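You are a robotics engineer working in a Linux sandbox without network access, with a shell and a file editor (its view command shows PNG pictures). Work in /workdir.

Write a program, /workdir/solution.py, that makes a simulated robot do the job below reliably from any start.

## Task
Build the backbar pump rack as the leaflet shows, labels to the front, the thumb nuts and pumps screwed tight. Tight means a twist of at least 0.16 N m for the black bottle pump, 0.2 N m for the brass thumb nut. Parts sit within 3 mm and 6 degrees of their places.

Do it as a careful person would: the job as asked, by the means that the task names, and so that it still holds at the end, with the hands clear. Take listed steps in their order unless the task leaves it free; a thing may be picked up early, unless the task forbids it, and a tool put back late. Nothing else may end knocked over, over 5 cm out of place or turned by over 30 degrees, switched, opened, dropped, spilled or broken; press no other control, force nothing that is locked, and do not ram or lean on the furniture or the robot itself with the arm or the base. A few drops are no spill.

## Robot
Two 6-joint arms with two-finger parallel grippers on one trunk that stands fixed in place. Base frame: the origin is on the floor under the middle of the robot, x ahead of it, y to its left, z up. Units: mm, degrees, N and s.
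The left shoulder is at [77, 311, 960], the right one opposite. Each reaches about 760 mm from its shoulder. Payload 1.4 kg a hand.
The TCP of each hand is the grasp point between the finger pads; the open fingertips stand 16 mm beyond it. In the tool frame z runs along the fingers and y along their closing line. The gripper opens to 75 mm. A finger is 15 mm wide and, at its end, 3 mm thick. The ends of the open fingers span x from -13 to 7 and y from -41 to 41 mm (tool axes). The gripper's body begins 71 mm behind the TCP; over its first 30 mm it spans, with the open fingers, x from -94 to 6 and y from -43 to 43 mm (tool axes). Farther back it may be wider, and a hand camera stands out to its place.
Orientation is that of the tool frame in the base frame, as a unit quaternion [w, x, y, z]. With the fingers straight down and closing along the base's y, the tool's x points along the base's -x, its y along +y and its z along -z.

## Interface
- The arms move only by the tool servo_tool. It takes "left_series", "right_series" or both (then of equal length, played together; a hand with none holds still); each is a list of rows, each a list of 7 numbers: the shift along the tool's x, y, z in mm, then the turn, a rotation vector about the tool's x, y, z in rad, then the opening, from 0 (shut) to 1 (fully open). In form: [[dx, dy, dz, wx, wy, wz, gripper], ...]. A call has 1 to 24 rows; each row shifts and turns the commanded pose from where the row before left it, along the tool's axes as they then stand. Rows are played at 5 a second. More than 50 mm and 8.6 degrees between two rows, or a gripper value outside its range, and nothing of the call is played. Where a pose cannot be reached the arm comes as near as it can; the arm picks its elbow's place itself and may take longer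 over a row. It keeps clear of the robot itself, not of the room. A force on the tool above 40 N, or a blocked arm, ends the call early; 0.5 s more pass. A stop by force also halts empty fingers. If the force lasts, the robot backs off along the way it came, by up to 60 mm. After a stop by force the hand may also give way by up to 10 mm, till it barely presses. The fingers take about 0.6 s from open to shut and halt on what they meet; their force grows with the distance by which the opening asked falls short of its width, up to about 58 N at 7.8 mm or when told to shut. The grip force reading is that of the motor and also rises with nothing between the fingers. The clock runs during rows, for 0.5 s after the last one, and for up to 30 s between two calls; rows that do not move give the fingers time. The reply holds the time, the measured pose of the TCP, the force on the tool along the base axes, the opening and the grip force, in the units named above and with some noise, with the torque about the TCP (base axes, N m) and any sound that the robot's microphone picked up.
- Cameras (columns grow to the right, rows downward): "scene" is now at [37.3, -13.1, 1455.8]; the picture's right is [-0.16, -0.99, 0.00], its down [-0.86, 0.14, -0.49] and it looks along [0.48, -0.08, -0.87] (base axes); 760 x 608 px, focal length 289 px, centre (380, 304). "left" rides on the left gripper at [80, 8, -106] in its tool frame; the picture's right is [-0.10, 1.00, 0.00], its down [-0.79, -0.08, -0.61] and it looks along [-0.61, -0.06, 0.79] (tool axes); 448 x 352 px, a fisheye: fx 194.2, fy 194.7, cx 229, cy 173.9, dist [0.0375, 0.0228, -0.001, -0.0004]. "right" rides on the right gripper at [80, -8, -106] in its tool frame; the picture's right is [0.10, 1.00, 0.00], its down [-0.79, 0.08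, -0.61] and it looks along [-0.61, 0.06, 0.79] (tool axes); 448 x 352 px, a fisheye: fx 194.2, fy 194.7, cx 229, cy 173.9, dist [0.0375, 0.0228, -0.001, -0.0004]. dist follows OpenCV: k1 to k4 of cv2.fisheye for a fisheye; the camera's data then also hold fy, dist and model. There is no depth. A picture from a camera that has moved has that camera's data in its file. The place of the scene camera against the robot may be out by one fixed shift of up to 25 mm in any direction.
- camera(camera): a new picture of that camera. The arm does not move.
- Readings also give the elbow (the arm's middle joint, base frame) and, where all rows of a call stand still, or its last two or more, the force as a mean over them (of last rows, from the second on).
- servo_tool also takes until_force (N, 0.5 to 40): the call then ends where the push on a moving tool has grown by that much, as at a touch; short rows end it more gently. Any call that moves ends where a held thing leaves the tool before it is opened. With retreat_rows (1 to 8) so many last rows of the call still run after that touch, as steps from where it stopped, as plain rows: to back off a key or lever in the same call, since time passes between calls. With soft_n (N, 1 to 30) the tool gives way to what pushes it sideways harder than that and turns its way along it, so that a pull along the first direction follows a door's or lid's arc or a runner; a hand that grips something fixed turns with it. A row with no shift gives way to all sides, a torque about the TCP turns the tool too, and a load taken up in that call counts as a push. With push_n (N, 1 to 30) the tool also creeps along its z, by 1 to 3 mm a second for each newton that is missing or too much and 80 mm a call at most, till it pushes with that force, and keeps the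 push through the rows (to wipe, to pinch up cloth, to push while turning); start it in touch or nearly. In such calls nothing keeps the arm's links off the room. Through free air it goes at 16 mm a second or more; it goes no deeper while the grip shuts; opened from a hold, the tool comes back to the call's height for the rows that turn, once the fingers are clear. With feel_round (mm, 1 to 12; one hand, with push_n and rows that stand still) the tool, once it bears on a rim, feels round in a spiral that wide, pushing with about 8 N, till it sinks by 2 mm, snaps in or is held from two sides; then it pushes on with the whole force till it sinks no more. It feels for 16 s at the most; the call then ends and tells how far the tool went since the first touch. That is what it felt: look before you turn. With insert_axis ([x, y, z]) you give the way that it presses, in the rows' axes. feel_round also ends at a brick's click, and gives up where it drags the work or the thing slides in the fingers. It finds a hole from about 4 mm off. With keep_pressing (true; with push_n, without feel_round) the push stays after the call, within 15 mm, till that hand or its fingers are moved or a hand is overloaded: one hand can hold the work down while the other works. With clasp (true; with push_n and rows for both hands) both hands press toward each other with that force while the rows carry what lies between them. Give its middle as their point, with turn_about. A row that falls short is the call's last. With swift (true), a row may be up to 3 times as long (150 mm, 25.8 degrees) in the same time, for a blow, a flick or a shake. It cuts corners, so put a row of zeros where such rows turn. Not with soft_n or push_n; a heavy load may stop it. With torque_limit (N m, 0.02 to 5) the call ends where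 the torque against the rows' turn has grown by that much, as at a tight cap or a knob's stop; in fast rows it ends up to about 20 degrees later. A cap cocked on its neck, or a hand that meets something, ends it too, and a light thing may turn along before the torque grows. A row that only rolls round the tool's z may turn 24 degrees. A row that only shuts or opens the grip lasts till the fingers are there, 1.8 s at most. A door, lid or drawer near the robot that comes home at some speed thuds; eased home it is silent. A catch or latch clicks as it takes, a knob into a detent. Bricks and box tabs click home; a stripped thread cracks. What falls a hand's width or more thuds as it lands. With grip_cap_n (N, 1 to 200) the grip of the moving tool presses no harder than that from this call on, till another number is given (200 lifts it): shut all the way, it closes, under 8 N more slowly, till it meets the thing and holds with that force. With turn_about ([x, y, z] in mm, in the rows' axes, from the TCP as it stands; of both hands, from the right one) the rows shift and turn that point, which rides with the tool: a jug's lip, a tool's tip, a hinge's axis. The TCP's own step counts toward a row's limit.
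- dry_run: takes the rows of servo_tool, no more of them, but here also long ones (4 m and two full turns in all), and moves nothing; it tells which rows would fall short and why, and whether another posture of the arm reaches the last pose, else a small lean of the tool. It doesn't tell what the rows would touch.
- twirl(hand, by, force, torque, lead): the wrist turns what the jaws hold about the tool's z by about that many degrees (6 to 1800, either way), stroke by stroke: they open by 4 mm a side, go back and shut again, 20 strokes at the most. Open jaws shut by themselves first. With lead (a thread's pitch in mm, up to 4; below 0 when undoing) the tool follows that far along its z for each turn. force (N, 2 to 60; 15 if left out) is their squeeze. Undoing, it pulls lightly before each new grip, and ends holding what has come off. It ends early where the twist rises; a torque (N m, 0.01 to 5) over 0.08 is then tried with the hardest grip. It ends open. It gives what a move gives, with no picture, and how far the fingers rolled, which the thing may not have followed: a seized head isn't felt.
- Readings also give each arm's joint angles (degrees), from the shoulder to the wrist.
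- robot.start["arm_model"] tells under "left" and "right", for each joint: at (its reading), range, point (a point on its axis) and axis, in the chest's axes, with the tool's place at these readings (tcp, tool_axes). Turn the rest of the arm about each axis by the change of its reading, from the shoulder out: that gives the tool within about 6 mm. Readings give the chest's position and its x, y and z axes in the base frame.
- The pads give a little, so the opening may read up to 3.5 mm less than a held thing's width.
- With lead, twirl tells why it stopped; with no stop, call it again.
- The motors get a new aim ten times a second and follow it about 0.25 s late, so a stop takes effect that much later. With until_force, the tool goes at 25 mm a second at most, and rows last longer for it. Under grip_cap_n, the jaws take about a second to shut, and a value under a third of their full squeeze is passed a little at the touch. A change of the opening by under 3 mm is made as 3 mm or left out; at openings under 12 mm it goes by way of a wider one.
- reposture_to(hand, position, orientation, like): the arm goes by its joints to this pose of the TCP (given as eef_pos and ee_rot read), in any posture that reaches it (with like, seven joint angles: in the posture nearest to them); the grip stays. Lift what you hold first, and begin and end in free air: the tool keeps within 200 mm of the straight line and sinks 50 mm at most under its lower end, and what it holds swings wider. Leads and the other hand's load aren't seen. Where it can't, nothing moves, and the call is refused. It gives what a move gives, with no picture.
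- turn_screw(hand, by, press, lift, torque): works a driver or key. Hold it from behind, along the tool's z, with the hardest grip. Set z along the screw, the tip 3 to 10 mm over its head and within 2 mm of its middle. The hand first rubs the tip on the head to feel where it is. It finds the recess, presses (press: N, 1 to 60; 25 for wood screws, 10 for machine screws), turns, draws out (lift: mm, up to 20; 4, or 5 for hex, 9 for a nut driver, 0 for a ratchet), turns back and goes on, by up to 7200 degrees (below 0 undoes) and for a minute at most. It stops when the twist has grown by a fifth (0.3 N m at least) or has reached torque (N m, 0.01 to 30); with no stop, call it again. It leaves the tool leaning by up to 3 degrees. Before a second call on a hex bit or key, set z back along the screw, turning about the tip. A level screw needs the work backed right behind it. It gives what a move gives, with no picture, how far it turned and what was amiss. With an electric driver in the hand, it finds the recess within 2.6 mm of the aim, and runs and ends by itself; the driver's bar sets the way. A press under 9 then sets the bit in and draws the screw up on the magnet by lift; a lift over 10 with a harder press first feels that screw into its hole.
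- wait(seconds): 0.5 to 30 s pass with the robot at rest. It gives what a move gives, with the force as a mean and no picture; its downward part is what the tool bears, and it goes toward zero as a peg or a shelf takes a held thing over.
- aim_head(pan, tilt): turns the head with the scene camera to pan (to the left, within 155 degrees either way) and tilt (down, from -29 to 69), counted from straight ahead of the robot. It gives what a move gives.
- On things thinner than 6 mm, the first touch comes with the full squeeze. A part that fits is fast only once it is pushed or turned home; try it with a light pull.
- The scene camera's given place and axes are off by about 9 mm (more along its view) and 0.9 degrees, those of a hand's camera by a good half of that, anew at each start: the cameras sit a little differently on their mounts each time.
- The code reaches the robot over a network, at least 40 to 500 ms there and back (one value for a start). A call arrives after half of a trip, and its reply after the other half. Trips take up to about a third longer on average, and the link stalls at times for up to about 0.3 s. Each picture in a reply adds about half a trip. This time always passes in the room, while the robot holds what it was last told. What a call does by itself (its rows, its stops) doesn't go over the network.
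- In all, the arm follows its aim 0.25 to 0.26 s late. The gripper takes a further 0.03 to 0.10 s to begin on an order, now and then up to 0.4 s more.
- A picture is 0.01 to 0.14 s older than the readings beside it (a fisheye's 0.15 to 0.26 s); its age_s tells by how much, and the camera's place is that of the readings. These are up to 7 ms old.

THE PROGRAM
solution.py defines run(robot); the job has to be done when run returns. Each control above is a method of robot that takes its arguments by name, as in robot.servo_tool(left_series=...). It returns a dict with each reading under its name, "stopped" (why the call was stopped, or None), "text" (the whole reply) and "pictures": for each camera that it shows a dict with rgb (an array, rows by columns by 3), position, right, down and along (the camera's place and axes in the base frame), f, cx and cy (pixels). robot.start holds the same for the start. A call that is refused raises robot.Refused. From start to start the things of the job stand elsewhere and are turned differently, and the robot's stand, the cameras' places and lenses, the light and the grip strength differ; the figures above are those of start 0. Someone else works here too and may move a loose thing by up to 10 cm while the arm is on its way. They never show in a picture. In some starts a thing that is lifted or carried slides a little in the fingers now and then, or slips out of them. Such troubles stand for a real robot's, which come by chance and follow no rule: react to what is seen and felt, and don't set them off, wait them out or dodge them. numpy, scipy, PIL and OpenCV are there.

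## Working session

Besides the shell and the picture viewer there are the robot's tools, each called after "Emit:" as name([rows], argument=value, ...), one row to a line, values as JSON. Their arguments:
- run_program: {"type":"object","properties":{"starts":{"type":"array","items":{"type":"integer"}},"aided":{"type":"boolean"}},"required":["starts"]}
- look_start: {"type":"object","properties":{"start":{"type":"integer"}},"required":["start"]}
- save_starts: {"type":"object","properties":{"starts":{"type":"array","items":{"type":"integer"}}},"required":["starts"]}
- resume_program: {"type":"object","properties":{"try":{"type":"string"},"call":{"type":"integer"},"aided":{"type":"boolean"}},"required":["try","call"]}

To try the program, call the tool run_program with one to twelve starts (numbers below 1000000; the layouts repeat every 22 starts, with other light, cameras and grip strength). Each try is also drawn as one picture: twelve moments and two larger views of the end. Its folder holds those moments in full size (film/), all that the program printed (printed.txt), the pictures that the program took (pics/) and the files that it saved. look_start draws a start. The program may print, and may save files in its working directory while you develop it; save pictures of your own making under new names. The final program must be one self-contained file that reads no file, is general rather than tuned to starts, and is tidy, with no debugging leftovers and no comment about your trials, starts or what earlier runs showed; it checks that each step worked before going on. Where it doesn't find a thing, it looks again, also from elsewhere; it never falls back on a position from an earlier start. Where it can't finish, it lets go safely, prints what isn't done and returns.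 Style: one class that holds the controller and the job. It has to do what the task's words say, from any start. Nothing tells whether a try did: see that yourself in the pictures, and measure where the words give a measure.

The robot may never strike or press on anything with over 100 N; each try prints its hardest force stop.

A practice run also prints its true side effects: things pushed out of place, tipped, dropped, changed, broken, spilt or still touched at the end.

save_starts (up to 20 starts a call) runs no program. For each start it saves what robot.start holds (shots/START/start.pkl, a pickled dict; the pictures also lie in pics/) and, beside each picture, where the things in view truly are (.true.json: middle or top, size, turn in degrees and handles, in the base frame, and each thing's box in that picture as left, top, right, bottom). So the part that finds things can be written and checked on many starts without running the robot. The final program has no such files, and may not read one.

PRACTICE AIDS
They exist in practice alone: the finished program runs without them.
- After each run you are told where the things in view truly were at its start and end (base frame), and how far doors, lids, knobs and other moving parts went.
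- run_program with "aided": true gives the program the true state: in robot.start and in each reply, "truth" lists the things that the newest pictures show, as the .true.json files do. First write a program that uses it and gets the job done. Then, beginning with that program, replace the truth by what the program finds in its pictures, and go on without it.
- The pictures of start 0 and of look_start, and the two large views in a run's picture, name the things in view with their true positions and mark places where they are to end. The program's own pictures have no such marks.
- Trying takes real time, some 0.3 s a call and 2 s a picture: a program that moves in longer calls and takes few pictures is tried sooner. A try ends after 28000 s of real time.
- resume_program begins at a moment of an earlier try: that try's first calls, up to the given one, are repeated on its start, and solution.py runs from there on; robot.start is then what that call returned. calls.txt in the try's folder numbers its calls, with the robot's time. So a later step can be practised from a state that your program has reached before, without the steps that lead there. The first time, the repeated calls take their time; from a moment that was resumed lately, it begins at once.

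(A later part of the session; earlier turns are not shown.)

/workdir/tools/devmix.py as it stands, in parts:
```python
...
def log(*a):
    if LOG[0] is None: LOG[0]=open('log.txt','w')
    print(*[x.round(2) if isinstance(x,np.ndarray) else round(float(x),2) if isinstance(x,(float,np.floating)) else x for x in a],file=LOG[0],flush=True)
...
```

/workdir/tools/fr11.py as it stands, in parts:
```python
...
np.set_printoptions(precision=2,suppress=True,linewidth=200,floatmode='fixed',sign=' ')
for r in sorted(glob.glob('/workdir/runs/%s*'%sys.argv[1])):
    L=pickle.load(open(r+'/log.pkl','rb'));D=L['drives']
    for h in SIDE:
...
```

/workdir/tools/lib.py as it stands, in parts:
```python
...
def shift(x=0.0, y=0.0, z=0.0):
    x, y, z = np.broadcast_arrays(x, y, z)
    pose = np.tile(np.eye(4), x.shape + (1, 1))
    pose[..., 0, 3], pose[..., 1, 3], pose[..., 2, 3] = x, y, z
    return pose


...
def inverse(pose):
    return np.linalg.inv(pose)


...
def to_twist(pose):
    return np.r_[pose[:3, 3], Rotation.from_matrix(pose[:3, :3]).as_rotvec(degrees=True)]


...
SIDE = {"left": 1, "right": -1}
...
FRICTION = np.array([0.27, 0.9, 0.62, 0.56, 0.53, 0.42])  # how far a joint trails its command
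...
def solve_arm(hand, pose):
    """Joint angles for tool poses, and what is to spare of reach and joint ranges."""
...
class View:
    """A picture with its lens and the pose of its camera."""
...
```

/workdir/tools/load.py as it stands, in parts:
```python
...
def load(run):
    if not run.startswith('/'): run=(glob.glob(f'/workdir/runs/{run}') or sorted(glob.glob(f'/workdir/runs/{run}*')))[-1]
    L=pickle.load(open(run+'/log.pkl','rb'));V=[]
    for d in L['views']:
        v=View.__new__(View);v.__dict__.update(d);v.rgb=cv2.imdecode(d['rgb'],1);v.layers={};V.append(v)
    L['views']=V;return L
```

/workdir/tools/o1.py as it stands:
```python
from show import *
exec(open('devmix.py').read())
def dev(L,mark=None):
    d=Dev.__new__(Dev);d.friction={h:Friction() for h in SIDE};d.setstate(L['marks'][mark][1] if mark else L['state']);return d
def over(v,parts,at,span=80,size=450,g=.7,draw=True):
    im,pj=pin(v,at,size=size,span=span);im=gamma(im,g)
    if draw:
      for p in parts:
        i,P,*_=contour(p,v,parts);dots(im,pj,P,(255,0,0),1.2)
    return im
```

View /workdir/v/a.png

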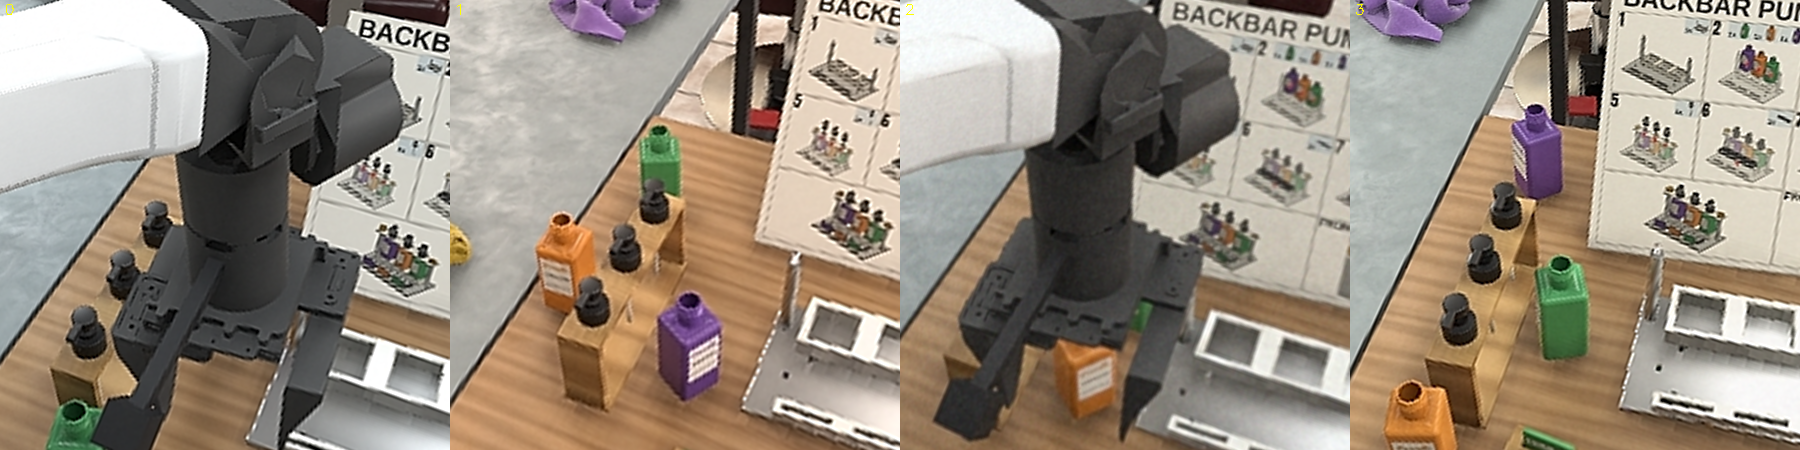

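```bash
cd /workdir/tools; grep -h "found leaflet" ../runs/0{28,32}*/log.txt | cut -c1-100 | head -14; cat > fr12.py <<'E'
import pickle,glob,sys
from lib import *
np.set_printoptions(precision=2,suppress=True,linewidth=200,floatmode='fixed',sign=' ')
RUNS=[pickle.load(open(r+'/log.pkl','rb'))['drives'] for p in sys.argv[1:] for r in sorted(glob.glob('/workdir/runs/%s*'%p))]
def replay(a,b,c,d_,noise=.2,load=.2,pull=0.,small=False):
    E=[[] for _ in range(12)]
    for D in RUNS:
        for h in SIDE:
            band=np.c_[np.zeros(6),FRICTION];P=np.tile(np.diag([.2,.12])**2,(6,1,1));last=None;held=None
            for n,hand,q,tr,run,side,free,_,path,J,hd in D:
                if hand!=h: continue
                dq=np.abs(np.diff(np.r_[[J if last is None else last],path],axis=0)).sum(0).max();last=J
                P[:,0,0]+=(a+b*dq)**2+(load**2 if hd!=held else 0);P[:,1,1]+=(c+d_*dq)**2+(load**2/4 if hd!=held and c else 0);held=hd
                k=1-np.exp(-pull*dq);band+=k*(np.c_[np.zeros(6),FRICTION]-band)
                mv=(np.abs(run)>.9)&(run*side>.8)
                if not free or np.abs(tr).max()>2.2: continue
                for j in np.flatnonzero(mv):
                    s=np.array([1,np.sign(run[j])]);e=tr[j]-s@band[j]
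                    if n>42 and (dq<6 or not small): E[2*j+int(run[j]<0)].append(e)
                    g=P[j]@s/(s@P[j]@s+noise**2);band[j]+=g*np.clip(e,-1,1);P[j]-=np.outer(g,s@P[j])
    return np.array([np.mean(np.abs(e)) for e in E])
for small in (True,False):
  for p in [(.08,.002,0,0),(.05,.002,.05,.002),(.03,.002,.03,.002),(.03,.004,.03,.002),(.03,.004,.02,.001),(.02,.002,.02,.001),(.1,.002,.1,.002),(.015,.001,.015,.001)]:
    for pull in (0,.01):
        e=replay(*p,pull=pull,small=small);print(p,pull,e,round(e.mean(),3))
E
python3 fr12.py 031 032
```

```text
43 71 found leaflet 0.44 [156.25 -14.31   0.47   0.     0.    -0.11]
43 77 found leaflet 0.41 [144.59  33.51   1.61   0.     0.     2.27]
43 78 found leaflet 0.48 [145.8   20.24   0.02   0.    -0.     4.1 ]
43 90 found leaflet 0.49 [147.32 -21.76  -0.57   0.    -0.    -0.27]
43 78 found leaflet 0.46 [136.66  39.57   1.88  -0.     0.     1.23]
43 69 found leaflet 0.44 [132.45  10.75   0.14   0.     0.     0.84]
(0.08, 0.002, 0, 0) 0 [ 0.11  0.12  0.27  0.40  0.48  0.34  0.31  0.33  0.15  0.16  0.16  0.17] 0.25
(0.08, 0.002, 0, 0) 0.01 [ 0.08  0.10  0.26  0.39  0.46  0.34  0.31  0.31  0.16  0.16  0.15  0.17] 0.241
(0.05, 0.002, 0.05, 0.002) 0 [ 0.14  0.12  0.22  0.32  0.41  0.47  0.31  0.34  0.15  0.15  0.16  0.18] 0.248
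(0.05, 0.002, 0.05, 0.002) 0.01 [ 0.11  0.09  0.22  0.33  0.42  0.39  0.31  0.30  0.17  0.16  0.15  0.18] 0.235
(0.03, 0.002, 0.03, 0.002) 0 [ 0.14  0.12  0.22  0.32  0.40  0.47  0.31  0.33  0.15  0.16  0.15  0.18] 0.246
(0.03, 0.002, 0.03, 0.002) 0.01 [ 0.11  0.09  0.21  0.33  0.42  0.39  0.31  0.30  0.17  0.16  0.15  0.18] 0.235
(0.03, 0.004, 0.03, 0.002) 0 [ 0.13  0.13  0.22  0.32  0.42  0.45  0.31  0.36  0.15  0.16  0.16  0.18] 0.248
(0.03, 0.004, 0.03, 0.002) 0.01 [ 0.09  0.09  0.22  0.33  0.44  0.37  0.31  0.32  0.17  0.16  0.15  0.17] 0.235
(0.03, 0.004, 0.02, 0.001) 0 [ 0.12  0.12  0.22  0.32  0.44  0.41  0.31  0.36  0.14  0.16  0.15  0.17] 0.246
(0.03, 0.004, 0.02, 0.001) 0.01 [ 0.08  0.10  0.22  0.33  0.46  0.35  0.31  0.33  0.16  0.17  0.15  0.17] 0.235
(0.02, 0.002, 0.02, 0.001) 0 [ 0.12  0.13  0.22  0.32  0.40  0.43  0.31  0.33  0.15  0.16  0.15  0.17] 0.241
(0.02, 0.002, 0.02, 0.001) 0.01 [ 0.09  0.10  0.21  0.34  0.43  0.36  0.30  0.30  0.17  0.17  0.14  0.17] 0.233
(0.1, 0.002, 0.1, 0.002) 0 [ 0.14  0.13  0.23  0.34  0.41  0.48  0.32  0.34  0.16  0.16  0.16  0.19] 0.255
(0.1, 0.002, 0.1, 0.002) 0.01 [ 0.11  0.10  0.22  0.34  0.42  0.40  0.32  0.31  0.17  0.15  0.15  0.19] 0.239
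(0.015, 0.001, 0.015, 0.001) 0 [ 0.13  0.13  0.22  0.32  0.38  0.43  0.31  0.31  0.15  0.16  0.15  0.17] 0.238
(0.015, 0.001, 0.015, 0.001) 0.01 [ 0.09  0.10  0.21  0.36  0.43  0.37  0.31  0.29  0.18  0.18  0.14  0.17] 0.237
(0.08, 0.002, 0, 0) 0 [ 0.14  0.16  0.29  0.41  0.41  0.39  0.31  0.34  0.17  0.17  0.18  0.20] 0.264
(0.08, 0.002, 0, 0) 0.01 [ 0.13  0.14  0.27  0.36  0.42  0.37  0.30  0.32  0.16  0.18  0.17  0.19] 0.251
(0.05, 0.002, 0.05, 0.002) 0 [ 0.15  0.18  0.27  0.35  0.39  0.42  0.31  0.37  0.17  0.18  0.18  0.20] 0.265
(0.05, 0.002, 0.05, 0.002) 0.01 [ 0.13  0.15  0.25  0.32  0.40  0.38  0.31  0.33  0.16  0.18  0.17  0.19] 0.247
(0.03, 0.002, 0.03, 0.002) 0 [ 0.14  0.18  0.26  0.35  0.39  0.42  0.31  0.37  0.17  0.18  0.18  0.20] 0.262
(0.03, 0.002, 0.03, 0.002) 0.01 [ 0.13  0.14  0.24  0.32  0.40  0.38  0.30  0.33  0.16  0.18  0.17  0.19] 0.246
(0.03, 0.004, 0.03, 0.002) 0 [ 0.15  0.18  0.27  0.35  0.41  0.43  0.31  0.37  0.17  0.18  0.19  0.20] 0.268
(0.03, 0.004, 0.03, 0.002) 0.01 [ 0.13  0.14  0.25  0.32  0.41  0.37  0.30  0.33  0.16  0.18  0.17  0.19] 0.247
(0.03, 0.004, 0.02, 0.001) 0 [ 0.15  0.17  0.26  0.36  0.42  0.41  0.31  0.36  0.17  0.18  0.18  0.20] 0.266
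(0.03, 0.004, 0.02, 0.001) 0.01 [ 0.13  0.14  0.25  0.32  0.42  0.37  0.30  0.33  0.16  0.18  0.17  0.19] 0.247
(0.02, 0.002, 0.02, 0.001) 0 [ 0.14  0.17  0.26  0.35  0.39  0.41  0.31  0.35  0.16  0.18  0.18  0.19] 0.256
(0.02, 0.002, 0.02, 0.001) 0.01 [ 0.13  0.14  0.25  0.32  0.41  0.37  0.30  0.33  0.16  0.19  0.17  0.19] 0.245
(0.1, 0.002, 0.1, 0.002) 0 [ 0.15  0.18  0.27  0.36  0.40  0.43  0.32  0.38  0.18  0.18  0.19  0.21] 0.272
(0.1, 0.002, 0.1, 0.002) 0.01 [ 0.13  0.15  0.25  0.32  0.41  0.38  0.31  0.33  0.16  0.18  0.17  0.20] 0.249
(0.015, 0.001, 0.015, 0.001) 0 [ 0.13  0.17  0.25  0.34  0.37  0.40  0.30  0.35  0.16  0.18  0.17  0.19] 0.251
(0.015, 0.001, 0.015, 0.001) 0.01 [ 0.13  0.14  0.24  0.33  0.41  0.38  0.30  0.32  0.17  0.19  0.17  0.18] 0.247
```

```bash
cd /workdir/tools; cat > fr13.py <<'E'
import pickle,glob,sys
from lib import *
np.set_printoptions(precision=2,suppress=True,linewidth=200,floatmode='fixed',sign=' ')
RUNS=[pickle.load(open(r+'/log.pkl','rb'))['drives'] for p in sys.argv[1:] for r in sorted(glob.glob('/workdir/runs/%s*'%p))]
NOM=np.array([[.27,-.27],[.78,-.95],[.3,-.7],[.65,-.48],[.55,-.48],[.45,-.36]])
def replay(g,o,clip=.6,small=False):
    E=[[] for _ in range(12)]
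    for D in RUNS:
        for h in SIDE:
            edge=NOM.copy();last=None
            for n,hand,q,tr,run,side,free,_,path,J,hd in D:
                if hand!=h: continue
                dq=np.abs(np.diff(np.r_[[J if last is None else last],path],axis=0)).sum(0).max();last=J
                mv=(np.abs(run)>.9)&(run*side>.8)
                if not free or np.abs(tr).max()>2.2: continue
                for j in np.flatnonzero(mv):
                    k=int(run[j]<0);e=tr[j]-edge[j,k]
                    if n>42 and (dq<6 or not small): E[2*j+k].append(e)
                    e=np.clip(e,-clip,clip);edge[j,k]+=g*e;edge[j,1-k]+=o*e
    return np.array([np.mean(np.abs(e)) for e in E]),np.array([np.median(e) for e in E])
for small in (True,False):
  for p in [(0,0),(.1,0),(.1,.05),(.2,0),(.2,.1),(.2,.05),(.3,0),(.3,.1),(.4,.1)]:
        e,m=replay(*p,small=small);print(p,e,round(e.mean(),3), m if p==(0,0) else '')
E
python3 fr13.py 031 032
```

```text
(0, 0) [ 0.08  0.13  0.25  0.59  0.36  0.33  0.46  0.34  0.35  0.46  0.18  0.21] 0.312 [ 0.02 -0.06 -0.03 -0.59 -0.08 -0.18 -0.22 -0.16 -0.18 -0.35 -0.04 -0.07]
(0.1, 0) [ 0.10  0.14  0.23  0.40  0.36  0.35  0.32  0.31  0.20  0.21  0.16  0.17] 0.245 
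(0.1, 0.05) [ 0.10  0.14  0.24  0.41  0.35  0.35  0.32  0.29  0.18  0.20  0.16  0.17] 0.242 
(0.2, 0) [ 0.11  0.14  0.23  0.37  0.36  0.37  0.31  0.29  0.17  0.18  0.16  0.17] 0.237 
(0.2, 0.1) [ 0.11  0.14  0.23  0.37  0.35  0.36  0.31  0.28  0.16  0.17  0.15  0.16] 0.234 
(0.2, 0.05) [ 0.11  0.14  0.23  0.37  0.36  0.37  0.31  0.28  0.17  0.18  0.16  0.17] 0.235 
(0.3, 0) [ 0.12  0.13  0.22  0.36  0.36  0.39  0.31  0.28  0.16  0.17  0.15  0.17] 0.235 
(0.3, 0.1) [ 0.11  0.14  0.23  0.36  0.35  0.38  0.31  0.27  0.16  0.17  0.15  0.17] 0.233 
(0.4, 0.1) [ 0.12  0.13  0.23  0.35  0.36  0.39  0.31  0.27  0.16  0.16  0.16  0.17] 0.234 
(0, 0) [ 0.14  0.14  0.26  0.45  0.32  0.37  0.41  0.31  0.25  0.33  0.18  0.20] 0.281 [-0.00  0.04 -0.02 -0.17 -0.02 -0.03 -0.14 -0.02 -0.04 -0.12 -0.01 -0.04]
(0.1, 0) [ 0.12  0.14  0.24  0.39  0.32  0.36  0.31  0.31  0.18  0.20  0.17  0.18] 0.243 
(0.1, 0.05) [ 0.12  0.14  0.25  0.39  0.32  0.36  0.31  0.31  0.17  0.19  0.17  0.18] 0.241 
(0.2, 0) [ 0.12  0.15  0.24  0.37  0.33  0.37  0.30  0.31  0.16  0.18  0.17  0.18] 0.24 
(0.2, 0.1) [ 0.12  0.14  0.25  0.37  0.33  0.37  0.30  0.31  0.16  0.18  0.17  0.17] 0.239 
(0.2, 0.05) [ 0.12  0.14  0.24  0.37  0.33  0.37  0.30  0.31  0.16  0.18  0.17  0.18] 0.24 
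(0.3, 0) [ 0.12  0.15  0.25  0.36  0.34  0.38  0.30  0.32  0.16  0.18  0.17  0.18] 0.242 
(0.3, 0.1) [ 0.12  0.15  0.25  0.36  0.34  0.37  0.30  0.32  0.16  0.17  0.17  0.18] 0.241 
(0.4, 0.1) [ 0.13  0.15  0.25  0.36  0.35  0.38  0.30  0.32  0.16  0.17  0.17  0.18] 0.245 
```

```bash
cd /workdir/runs; for r in 031_start1 031_start5 032_start1 032_start5; do echo == $r; grep -h "ERR nut\|touched\|twisted\|pulled\|STEP\|TROUBLE\|ERR pump" $r/log.txt | awk '/STEP [4-8]/{p=1} p' | cut -c1-130 | sed 's/  */ /g' | head -44; done
```

```text
== 031_start1
== 031_start5
== 032_start1
=== STEP 5 ['nut 1', 'nut 2']
 ERR nut 2 [1.8 1.2 0.2] tilt 0 0.4 az 62 rack [474.0, -35.0, 801.0] -90.0
 ERR nut 2 [ 2.3 1.3 -0.6] tilt 1 1.1 az 63 rack [474.0, -35.0, 801.0] -90.0
202 373 touched 0 [-0.4 0. ] 0.63 [-0.46 0.6 -0.47] [ 0.08 1.28 -0.13 0.06 0.01 0.05] 
 ERR nut 2 [ 1.5 0.9 -0.9] tilt 1 1.1 az 65 rack [474.0, -35.0, 801.0] -90.0
210 386 touched 1 [-0.4 0. ] 0.7 [-0.23 0.31 0.58] [ 0.11 1.14 -0.31 0.22 0.05 -0.06] 
 ERR nut 2 [ 2. 1.4 -0.8] tilt 1 1.5 az 65 rack [474.0, -35.0, 801.0] -90.0
216 395 touched 2 [-1.7 0. ] 0.37 [-2.06 0.19 0.98] [ 0.25 1.06 -0.46 0.14 -0.02 0.06] 
 ERR nut 2 [ 1.4 1.5 -1. ] tilt 2 2.3 az 66 rack [474.0, -35.0, 801.0] -90.0
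225 410 touched 3 [0.9 0. ] 0.55 [0.33 0.49 0.22] [ 0.09 1.46 -0.32 0.17 0.22 0.05] 
 ERR nut 2 [ 1.2 0.8 -0.8] tilt 2 1.9 az 67 rack [474.0, -35.0, 801.0] -90.0
236 430 touched 4 [-0.4 1. ] 0.67 [-1.11 1.77 0.58] [-0.05 1.4 -0.41 0.13 0.14 0.1 ] 
 ERR nut 2 [ 0.9 1.5 -0.6] tilt 3 2.9 az 68 rack [474.0, -35.0, 801.0] -90.0
244 443 touched 5 [-0.4 -1. ] 0.41 [-0.16 -1.47 -0.18] [ 0.14 1.16 -0.14 -0.1 0.17 0.09] 
 ERR nut 2 [1.4 0.9 0. ] tilt 1 1.6 az 64 rack [474.0, -35.0, 801.0] -90.0
249 451 touched 6 [-0.4 0. ] 0.46 [ 0.45 -0.76 0.08] [ 0.16 0.95 -0.18 0.01 0.23 0.11] 
 ERR nut 2 [ 1.5 1.6 -0.7] tilt 2 1.8 az 63 rack [474.0, -35.0, 801.0] -90.0
257 464 touched 7 [-1.7 0. ] 0.36 [-1.9 0.3 -2.24] [ 0.17 0.87 -0.42 0.26 0.19 0.14] 
258 467 twisted [-0.29 0.77 0.05] 
259 468 pulled 0.51 [1.5, 0.8, -7.9]
=== STEP 6 ['pump 1', 'pump 2', 'pump 3']
 ERR pump 3 [1.8 0.3 0.7] tilt 2 0.1 az -24 rack [472.0, -36.0, 801.0] -91.0
 ERR pump 3 [2.5 0.7 0.5] tilt 3 1.3 az -24 rack [472.0, -36.0, 801.0] -91.0
394 779 touched 0 [-0.4 0. ] 0.53 [-2.15 1.04 -2.44] [ 0.28 1.29 -0.21 0.19 0.56 0.21] 
395 782 twisted [-1.45 -2.2 -2.12] 
396 783 pulled 1.02 [-1.5, -0.3, -6.3]
== 032_start5
=== STEP 4 ['nut 1', 'nut 2']
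 ERR nut 1 [1.7 0.5 1.4] tilt 5 0.9 az -1 rack [574.0, -35.0, 801.0] -90.0
 ERR nut 1 [2.8 0.5 1.6] tilt 6 0.9 az 0 rack [574.0, -35.0, 801.0] -90.0
126 269 touched 0 [-0.4 0. ] 0.43 [-1.18 0.68 -1.54] [-0.12 1.07 -0.24 -0.28 -0.01 0.15] 
127 272 twisted [ 1.62 0.37 -0.56] 
128 273 pulled 6.14 [1.0, -0.9, -2.0]
 ERR nut 1 [2.4 1.3 1.6] tilt 5 1.3 az 1 rack [574.0, -35.0, 801.0] -90.0
138 291 touched 1 [-0.4 0. ] 0.64 [-0.16 -0.11 -0.86] [-0.03 0.97 -0.3 -0.01 0.13 0.06] 
 ERR nut 1 [2.8 1.2 1.4] tilt 4 1.7 az 3 rack [574.0, -35.0, 801.0] -90.0
143 299 touched 2 [-1.7 0. ] 0.51 [-2.47 0.36 -1.09] [-0.04 0.86 -0.23 -0.09 0.06 0.05] 
144 302 twisted [ 0.15 -0.11 -2.94] 
145 303 pulled 0.08 [0.3, -2.0, -7.3]
```

```bash
cd /workdir/tools; cat > k8.py <<'E'
from o1 import *
L=load('032_start3')
for n,hand,q,tr,run,side,free,band,path,J,hd in L['drives']:
    if 235<=n<=243: print(n,hand,q.round(1),'tr',tr,'run',run.round(1),'lo',band[1:4,0]-band[1:4,1],'hi',band[1:4,0]+band[1:4,1],'miss',J-path[-1])
for n,name,kw,r in L['calls']:
    if 238<=n<=243: print(n,name,r['right_eef_pos'],r['right_ft_force'])
import glob
for r in sorted(glob.glob('../runs/032*')):
    D=pickle.load(open(r+'/log.pkl','rb'))['drives'];t=np.array([np.abs(d[3]) for d in D if d[6]]);print(r[-6:],len(t),np.percentile(t,95,axis=0),t.max(0))
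E
python3 k8.py
```

```text
235 right [ 12.7  11.6 143.4   0.8  95.9   8.2] tr [-0.21 -1.21 -0.69  1.01  0.11 -0.16] run [-0. -1. -1.  1. -0. -0.] lo [-1.14 -0.65 -0.3 ] hi [0.52 0.41 1.04] miss [0.01 0.08 0.05 0.03 0.   0.01]
237 right [ 38.5  57.5  60.7  41.  105.1  32.9] tr [-0.07  1.34 -1.62  1.05  0.65 -0.21] run [ 0.5  1.  -1.   1.   0.8  0.5] lo [-1.19 -0.68 -0.32] hi [0.47 0.38 1.02] miss [-0.29 -0.87  0.95 -0.01 -0.35 -0.07]
239 right [ 38.4  59.3  59.6  39.8 104.4  32.9] tr [-0.04  0.81  0.33 -0.    0.62 -0.05] run [0. 1. 0. 1. 1. 0.] lo [-0.61 -1.32 -0.3 ] hi [ 1.07 -0.26  1.04] miss [ 0.    0.26 -1.1   1.05 -0.08  0.  ]
240 right [ 38.4  61.3  56.8  41.8 104.6  33. ] tr [-0.06  1.25 -1.3   0.76  0.4   0.33] run [-0.   1.  -1.   1.   0.1  0.3] lo [-0.73 -1.32 -0.76] hi [ 0.94 -0.26  0.57] miss [ 0.01 -0.32 -0.   -0.17  0.2   0.01]
241 right [ 38.3  61.5  56.7  41.4 104.4  33. ] tr [-0.11  1.54  0.36 -1.21 -0.46  0.12] run [-0.1  1.   1.  -1.  -0.7 -0.2] lo [-0.73 -1.32 -0.76] hi [ 0.94 -0.26  0.57] miss [ 0.04 -0.6  -0.61  0.46  0.16  0.05]
242 right [ 38.3  61.4  56.4  41.9 104.7  33. ] tr [-0.08  0.22 -0.5  -0.53 -0.14 -0.03] run [0. 0. 0. 0. 0. 0.] lo [-0.73 -1.32 -0.76] hi [ 0.94 -0.26  0.57] miss [ 0.   -0.   -0.21  0.38  0.12  0.  ]Traceback (most recent call last):
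  File "/workdir/tools/k8.py", line 6, in <module>
    if 238<=n<=243: print(n,name,r['right_eef_pos'],r['right_ft_force'])
                                 ~^^^^^^^^^^^^^^^^^
KeyError: 'right_eef_pos'
```

```bash
cd /workdir/tools; ls ../runs/032_start3/pics | head -5; ls ../runs/032_start3/pics | wc -l; cat > k9.py <<'E'
from o1 import *
import json,glob
for run in ('032_start3','032_start7','032_start5'):
  L=load(run);C={n:(name,kw,r) for n,name,kw,r in L['calls']};D={d[0]:d for d in L['drives']}
  out=[]
  for f in sorted(glob.glob(f'../runs/{run}/pics/*.json')):
    if 'true' in f or 'scene' in f: continue
    n=int(f.split('/')[-1].split('_')[0]);h='left' if 'left' in f.split('/')[-1] else 'right';J=json.load(open(f))
    out.append((n,h,J))
  print(len(out),[o[0] for o in out[:8]],[n for n in C if C[n][0]=='camera'][:8]);print(out[3][2]);print(C[[n for n in C if C[n][0]=='camera'][3]])
  break
E
python3 k9.py
```

```text
000_left.json
000_left.png
000_right.json
000_right.png
000_scene.json
338
167 [0, 0, 8, 11, 13, 16, 18, 21] [5, 7, 9, 11, 13, 15, 17, 19]
{'position': [360.6, 459.9, 1056.3], 'right': [0.8629, 0.4402, 0.2481], 'down': [-0.0509, -0.4126, 0.9095], 'along': [0.5028, -0.7975, -0.3336], 'f': 194.2, 'cx': 229.0, 'cy': 173.9, 'fy': 194.7, 'dist': [0.0375, 0.0228, -0.001, -0.0004], 'model': 'fisheye', 'age_s': 0.248}
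('camera', {'camera': 'left'}, {'stopped': None, 'taken': ''})
```

```bash
cd /workdir/tools; head -24 ../runs/032_start3/calls.txt | cut -c1-150; ls ../runs/032_start3/pics | grep png | head -14; cat > k9.py <<'E'
from o1 import *
import json,glob
for run in ('032_start3','032_start7','032_start5'):
  L=load(run);C={n:(name,kw,r) for n,name,kw,r in L['calls']}
  F=[f for f in sorted(glob.glob(f'../runs/{run}/pics/*.json')) if 'true' not in f and 'scene' not in f and '/000_' not in f]
  cams=[n for n in C if C[n][0]=='camera' and C[n][1]['camera']!='scene'];print(len(F),len(cams))
  E=[]
  for f,n in zip(F,cams):
    h=C[n][1]['camera'];J=json.load(open(f));assert h in f.split('/')[-1]
    r=next(C[k][2] for k in range(n,0,-1) if C[k][0]!='camera')
    P=shift(*r[f'{h}_eef_pos']);P[:3,:3]=Rotation.from_quat(r[f'{h}_ee_rot'],scalar_first=True).as_matrix()
    J['rgb']=np.zeros((2,2,3));E.append((n,h,to_twist(inverse(P)@View(J).pose)))
  for h in SIDE:
    X_=np.array([e[2] for e in E if e[1]==h]);N=np.array([e[0] for e in E if e[1]==h]);X_-=np.median(X_,0);d=np.linalg.norm(X_[:,:3],axis=1)
    print(run,h,len(d),np.percentile(d,[50,75,90,97,100]),np.percentile(np.linalg.norm(X_[:,3:],axis=1),[50,90,100]),N[d>1.2])
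E
python3 k9.py
```

```text
1 2.7 s servo_tool
2 3.9 s reposture_to
3 8.8 s servo_tool
4 10.0 s reposture_to
5 10.4 s camera
6 13.8 s servo_tool
7 14.4 s camera
8 18.3 s servo_tool
9 18.7 s camera
10 21.7 s servo_tool
11 22.2 s camera
12 25.9 s servo_tool
13 26.4 s camera
14 30.9 s servo_tool
15 31.5 s camera
16 34.6 s servo_tool
17 35.1 s camera
18 38.2 s servo_tool
19 38.8 s camera
20 41.8 s servo_tool
21 42.2 s camera
22 45.4 s servo_tool
23 45.8 s camera
24 50.1 s servo_tool
000_left.png
000_right.png
000_scene.png
006_scene.png
008_left.png
011_left.png
013_left.png
016_left.png
018_left.png
021_left.png
024_left.png
026_left.png
029_left.png
033_right.png
165 165
032_start3 left 76 [0.74 0.9  1.15 1.32 1.53] [0.12 0.19 0.33] [ 15  50  59  74 264 348]
032_start3 right 89 [0.61 0.81 1.11 1.34 2.28] [0.1  0.17 0.39] [ 82 188 221 283 317 325 447 451]
60 60
032_start7 left 17 [0.58 0.97 1.21 1.3  1.37] [0.12 0.22 0.32] [ 13 108]
032_start7 right 43 [0.66 0.84 1.   1.22 1.44] [0.13 0.2  0.32] [ 50  78 173]
54 54
032_start5 left 31 [0.81 1.32 1.83 2.2  2.3 ] [0.09 0.2  0.25] [  9  11  13  23 110 120 149 217 224]
032_start5 right 23 [0.73 1.09 1.48 1.87 2.49] [0.1  0.14 0.46] [50 61 66 81 88]
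```

```bash
cd /workdir/tools; cat > k9.py <<'E'
from o1 import *
import json,glob
for run in ('032_start3','032_start5'):
  L=load(run);C={n:(name,kw,r) for n,name,kw,r in L['calls']};D={d[0]:d for d in L['drives']}
  F=[f for f in sorted(glob.glob(f'../runs/{run}/pics/*.json')) if 'true' not in f and 'scene' not in f and '/000_' not in f]
  cams=[n for n in C if C[n][0]=='camera' and C[n][1]['camera']!='scene']
  S=pickle.load(open(f'../shots/{run[-1]}/start.pkl','rb'))
  def pose(r,h):
    P=shift(*r[f'{h}_eef_pos']);P[:3,:3]=Rotation.from_quat(r[f'{h}_ee_rot'],scalar_first=True).as_matrix();return P
  M={h:inverse(pose(S,h))@View(S['pictures'][h]).pose for h in SIDE};print({h:to_twist(M[h]) for h in M})
  k=0
  for f,n in zip(F,cams):
    h=C[n][1]['camera'];J=json.load(open(f));J['rgb']=np.zeros((2,2,3))
    if n-1 not in D or n<45: continue
    P=pose(C[n-1][2],h);Q=View(J).pose@inverse(M[h]);k+=1
    if k<22: print(n,h[0],(Q-P)[:3,3],solve_arm(h,Q)[0]-solve_arm(h,P)[0],D[n-1][3],D[n-1][4].round().astype(int))
E
python3 k9.py
```

```text
{'left': array([  80.3 ,    6.89, -105.21,  -28.36,  -31.47,   91.86]), 'right': array([  79.01,   -7.14, -106.09,  -30.52,  -27.68,   81.21])}
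45 l [-0.56 -0.53  0.8 ] [ 0.05 -0.13  0.03  0.14  0.04  0.13] [ 0.43  1.22 -1.34 -0.03  0.04 -0.08] [ 1  1 -1 -1 -1 -1]
47 l [-0.55 -0.16  0.17] [ 0.02 -0.31  0.55 -0.24  0.04  0.11] [ 0.29  0.8  -0.15  0.36  0.29  0.48] [ 1  1 -1  1  1  1]
50 l [-1.68 -0.45  0.68] [ 0.05 -0.67  1.15 -0.47 -0.01  0.18] [-0.28  1.1  -0.96  0.82 -0.93 -0.62] [-1  1 -1  1 -1 -1]
59 l [-1.38 -0.27  0.42] [ 0.02 -0.45  0.69 -0.1  -0.02  0.22] [-0.14 -1.56 -0.7   0.11 -0.01 -0.02] [ 0 -1 -1  1  0  0]
61 l [-0.44 -0.22  0.53] [ 0.04 -0.13  0.09  0.    0.07  0.18] [ 0.18  0.8   0.25 -0.99 -0.41 -0.2 ] [ 1  1  1 -1 -1 -1]
64 l [0.37 0.81 0.42] [-0.09 -0.04 -0.03  0.06  0.04  0.07] [-0.13 -0.1  -0.3   0.07 -0.1  -0.38] [ 0  0  0  1  0 -1]
74 l [-1.36  0.27 -0.78] [ 0.01 -0.13  0.26  0.06  0.04  0.12] [ 0.04 -1.08  0.71  0.46 -0.11 -0.36] [-1 -1  1  1 -1 -1]
77 r [-0.19  0.18 -0.9 ] [ 0.02  0.03  0.22 -0.29 -0.03  0.02] [-0.07 -0.32  0.24 -0.55 -0.13 -0.55] [ 1 -1  1 -1  1 -1]
79 r [ 0.93 -0.15 -0.23] [-0.05  0.13 -0.15 -0.07 -0.02 -0.  ] [-0.24  0.84 -0.94  1.08 -0.41 -0.82] [-1  1 -1  1 -1 -1]
82 r [ 0.27  1.19 -0.27] [ 0.17  0.17 -0.24  0.12  0.09  0.24] [ 0.37  0.67 -0.54  0.47  0.58  0.76] [ 1  1 -1  1  1  1]
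85 r [ 0.4  -0.07 -0.67] [ 0.05  0.24 -0.08 -0.23  0.16 -0.18] [-0.16  0.93 -0.97 -0.62 -0.39 -0.61] [-1  1 -1 -1 -1 -1]
90 r [ 0.04 -0.36 -0.63] [-0.04  0.15  0.12 -0.4  -0.02 -0.17] [-0.27 -1.07 -0.16 -0.23 -0.11 -0.56] [ 0 -1  0  1  0  0]
93 r [ 0.93  0.14 -0.73] [-0.04  0.33 -0.41  0.07 -0.1  -0.05] [ 0.49  0.64 -0.36 -1.57  0.32  0.6 ] [ 1  1 -1 -1  1  1]
96 r [ 1.27 -0.19 -0.66] [-0.05  0.33 -0.47  0.15  0.04 -0.08] [ 0.11  0.73 -0.21  0.52  0.46  0.41] [0 1 0 1 1 1]
102 r [ 1.2   0.56 -0.92] [ 0.01  0.37 -0.44  0.    0.03 -0.03] [ 0.12 -1.02 -0.61 -0.09 -0.1   0.05] [ 0 -1  0  0  0  0]
115 r [ 1.02  0.47 -0.51] [ 0.01  0.26 -0.33 -0.05  0.02  0.  ] [0.12 0.47 0.13 0.62 0.51 0.11] [0 1 0 1 1 1]
121 r [ 1.18  0.3  -0.63] [-0.04  0.35 -0.45  0.02 -0.1  -0.03] [-0.03 -0.78  0.32  0.04 -0.78 -0.66] [ 0  0  0  1 -1 -1]
128 r [ 1.26  0.16 -0.85] [-0.03  0.28 -0.29 -0.12  0.02  0.04] [ 0.05  0.46 -0.2  -0.11 -0.29 -0.24] [0 1 0 0 0 0]
138 r [ 1.25 -0.03 -0.73] [-0.05  0.28 -0.33 -0.02  0.01 -0.05] [ 0.01 -0.57 -0.71  0.21 -0.66 -0.65] [ 0  0  0  0 -1 -1]
152 r [ 1.18  0.   -1.07] [-0.05  0.31 -0.27 -0.12 -0.03  0.11] [-0.29 -1.44  0.4   0.25 -0.33 -0.35] [-1 -1  1  1 -1 -1]
157 l [ 0.21 -0.28  0.22] [ 0.02  0.15 -0.19  0.16 -0.05  0.1 ] [ 0.27  0.69 -0.02 -0.36 -0.23 -0.41] [ 1  1  1 -1 -1 -1]
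{'left': array([  78.13,    8.96, -105.45,  -28.39,  -31.47,   91.77]), 'right': array([  80.43,   -8.35, -105.93,  -30.52,  -27.66,   81.16])}
45 r [-0.45  0.52  0.41] [ 0.1  -0.14  0.05  0.07 -0.   -0.05] [ 0.46 -0.81  0.74 -0.75 -0.07 -0.27] [ 1 -1  1 -1 -1 -1]
47 r [-1.14  0.17  0.01] [-0.02 -0.18  0.35 -0.13 -0.14 -0.16] [-0.22  0.78 -0.38  0.19 -0.49 -0.15] [-1  1 -1  1 -1 -1]
50 r [ 0.43 -1.51  0.05] [-0.12  0.03 -0.07 -0.01  0.18 -0.25] [ 0.14  1.27 -1.41  1.15  0.35  0.25] [ 1  1 -1  1  1  1]
53 r [-0.37 -0.15  0.19] [-0.02 -0.07  0.22 -0.29 -0.09 -0.16] [-0.17  0.71 -0.39 -1.11 -0.27 -0.5 ] [-1  1 -1 -1 -1 -1]
58 r [-0.48  0.21  0.34] [ 0.06 -0.11  0.13 -0.04  0.05 -0.02] [-0.05 -1.23 -0.06  0.26 -0.06 -0.17] [ 0 -1  0  1  0  0]
61 r [-2.44 -0.44 -1.52] [-0.02 -1.55  3.36 -1.33 -0.18 -0.18] [ 0.41  0.65  1.62 -1.24  0.19  0.49] [ 1  1 -1  1  1  1]
66 r [-1.85 -0.21  0.3 ] [ 0.01 -1.68  3.3  -1.61 -0.05 -0.05] [ 0.09  0.11 -0.75 -0.01 -0.04  0.15] [0 1 0 0 0 0]
81 r [-1.83 -0.21 -0.22] [ 0.02 -0.7   1.37 -0.59  0.02 -0.09] [-0.23 -1.11 -0.23  0.2  -0.56 -0.39] [-1 -1  0  1 -1 -1]
84 r [-0.1   0.1   0.46] [ 0.04 -0.12 -0.02  0.09  0.04  0.05] [-0.04 -0.72  0.68 -0.71  0.82  0.61] [-1 -1  1 -1  1  1]
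86 r [-1.11  0.25 -0.33] [ 0.06 -0.2   0.43 -0.24  0.02 -0.09] [ 0.18  0.89 -0.98  1.    0.33 -0.76] [ 1  1 -1  1  1 -1]
88 r [-0.1  -1.23 -0.06] [-0.09  0.02 -0.01 -0.    0.18 -0.26] [-0.1   0.55 -0.31  0.38  0.7   0.68] [-1  1 -1  1  1  1]
91 r [-0.35  0.06  0.25] [ 0.05 -0.09  0.17 -0.17  0.08 -0.04] [-0.09  0.64 -0.32 -0.68 -0.02 -0.17] [-1  1 -1 -1  0 -1]
96 r [-0.2  -0.48  0.79] [-0.09 -0.21  0.06  0.13 -0.05 -0.05] [-0.1  -1.04 -0.38  0.26  0.09 -0.02] [ 0 -1 -1  1  0  0]
98 r [-1.49  1.05  0.24] [ 0.18 -0.16  0.3  -0.21  0.05 -0.04] [ 0.23  0.7   0.36 -1.03  0.21 -0.  ] [ 1  1  1 -1  0  0]
108 l [-0.66  0.91 -1.41] [-0.05 -0.06  0.4  -0.29  0.09  0.08] [ 0.33  0.65  0.04 -0.39 -0.46 -0.25] [ 1  1  1 -1 -1 -1]
110 l [ 0.03  2.38 -1.36] [-0.28 -0.11  0.49 -0.31 -0.06 -0.21] [-0.21  0.65 -0.58  0.59 -0.45 -0.44] [-1  1 -1  1 -1 -1]
112 l [ 0.1  -0.22 -1.27] [-0.01  0.22 -0.15  0.05 -0.02  0.27] [ 0.36  0.96 -0.83 -0.03  0.66  0.69] [ 1  1 -1 -1  1  1]
115 l [ 0.08  0.67 -1.08] [-0.05  0.07  0.29 -0.51  0.04  0.02] [ 0.18  1.1  -0.98 -0.36  0.37  0.39] [ 1  1 -1 -1  1  1]
120 l [-0.32  1.66 -1.46] [-0.15  0.01  0.37 -0.35 -0.04 -0.04] [ 0.01 -1.17 -0.81  0.34 -0.05 -0.03] [ 0 -1 -1  1  0  0]
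122 l [-0.34  0.32 -1.49] [ 0.02  0.06  0.2  -0.17  0.15  0.13] [-0.32  0.6  -0.43 -0.2  -0.47 -0.5 ] [-1  1 -1  1  0  0]
125 l [-0.56  0.06 -1.73] [ 0.02  0.06  0.25 -0.22  0.04  0.08] [-0.01 -0.16 -0.19  0.21  0.09  0.58] [0 0 0 1 0 1]
```

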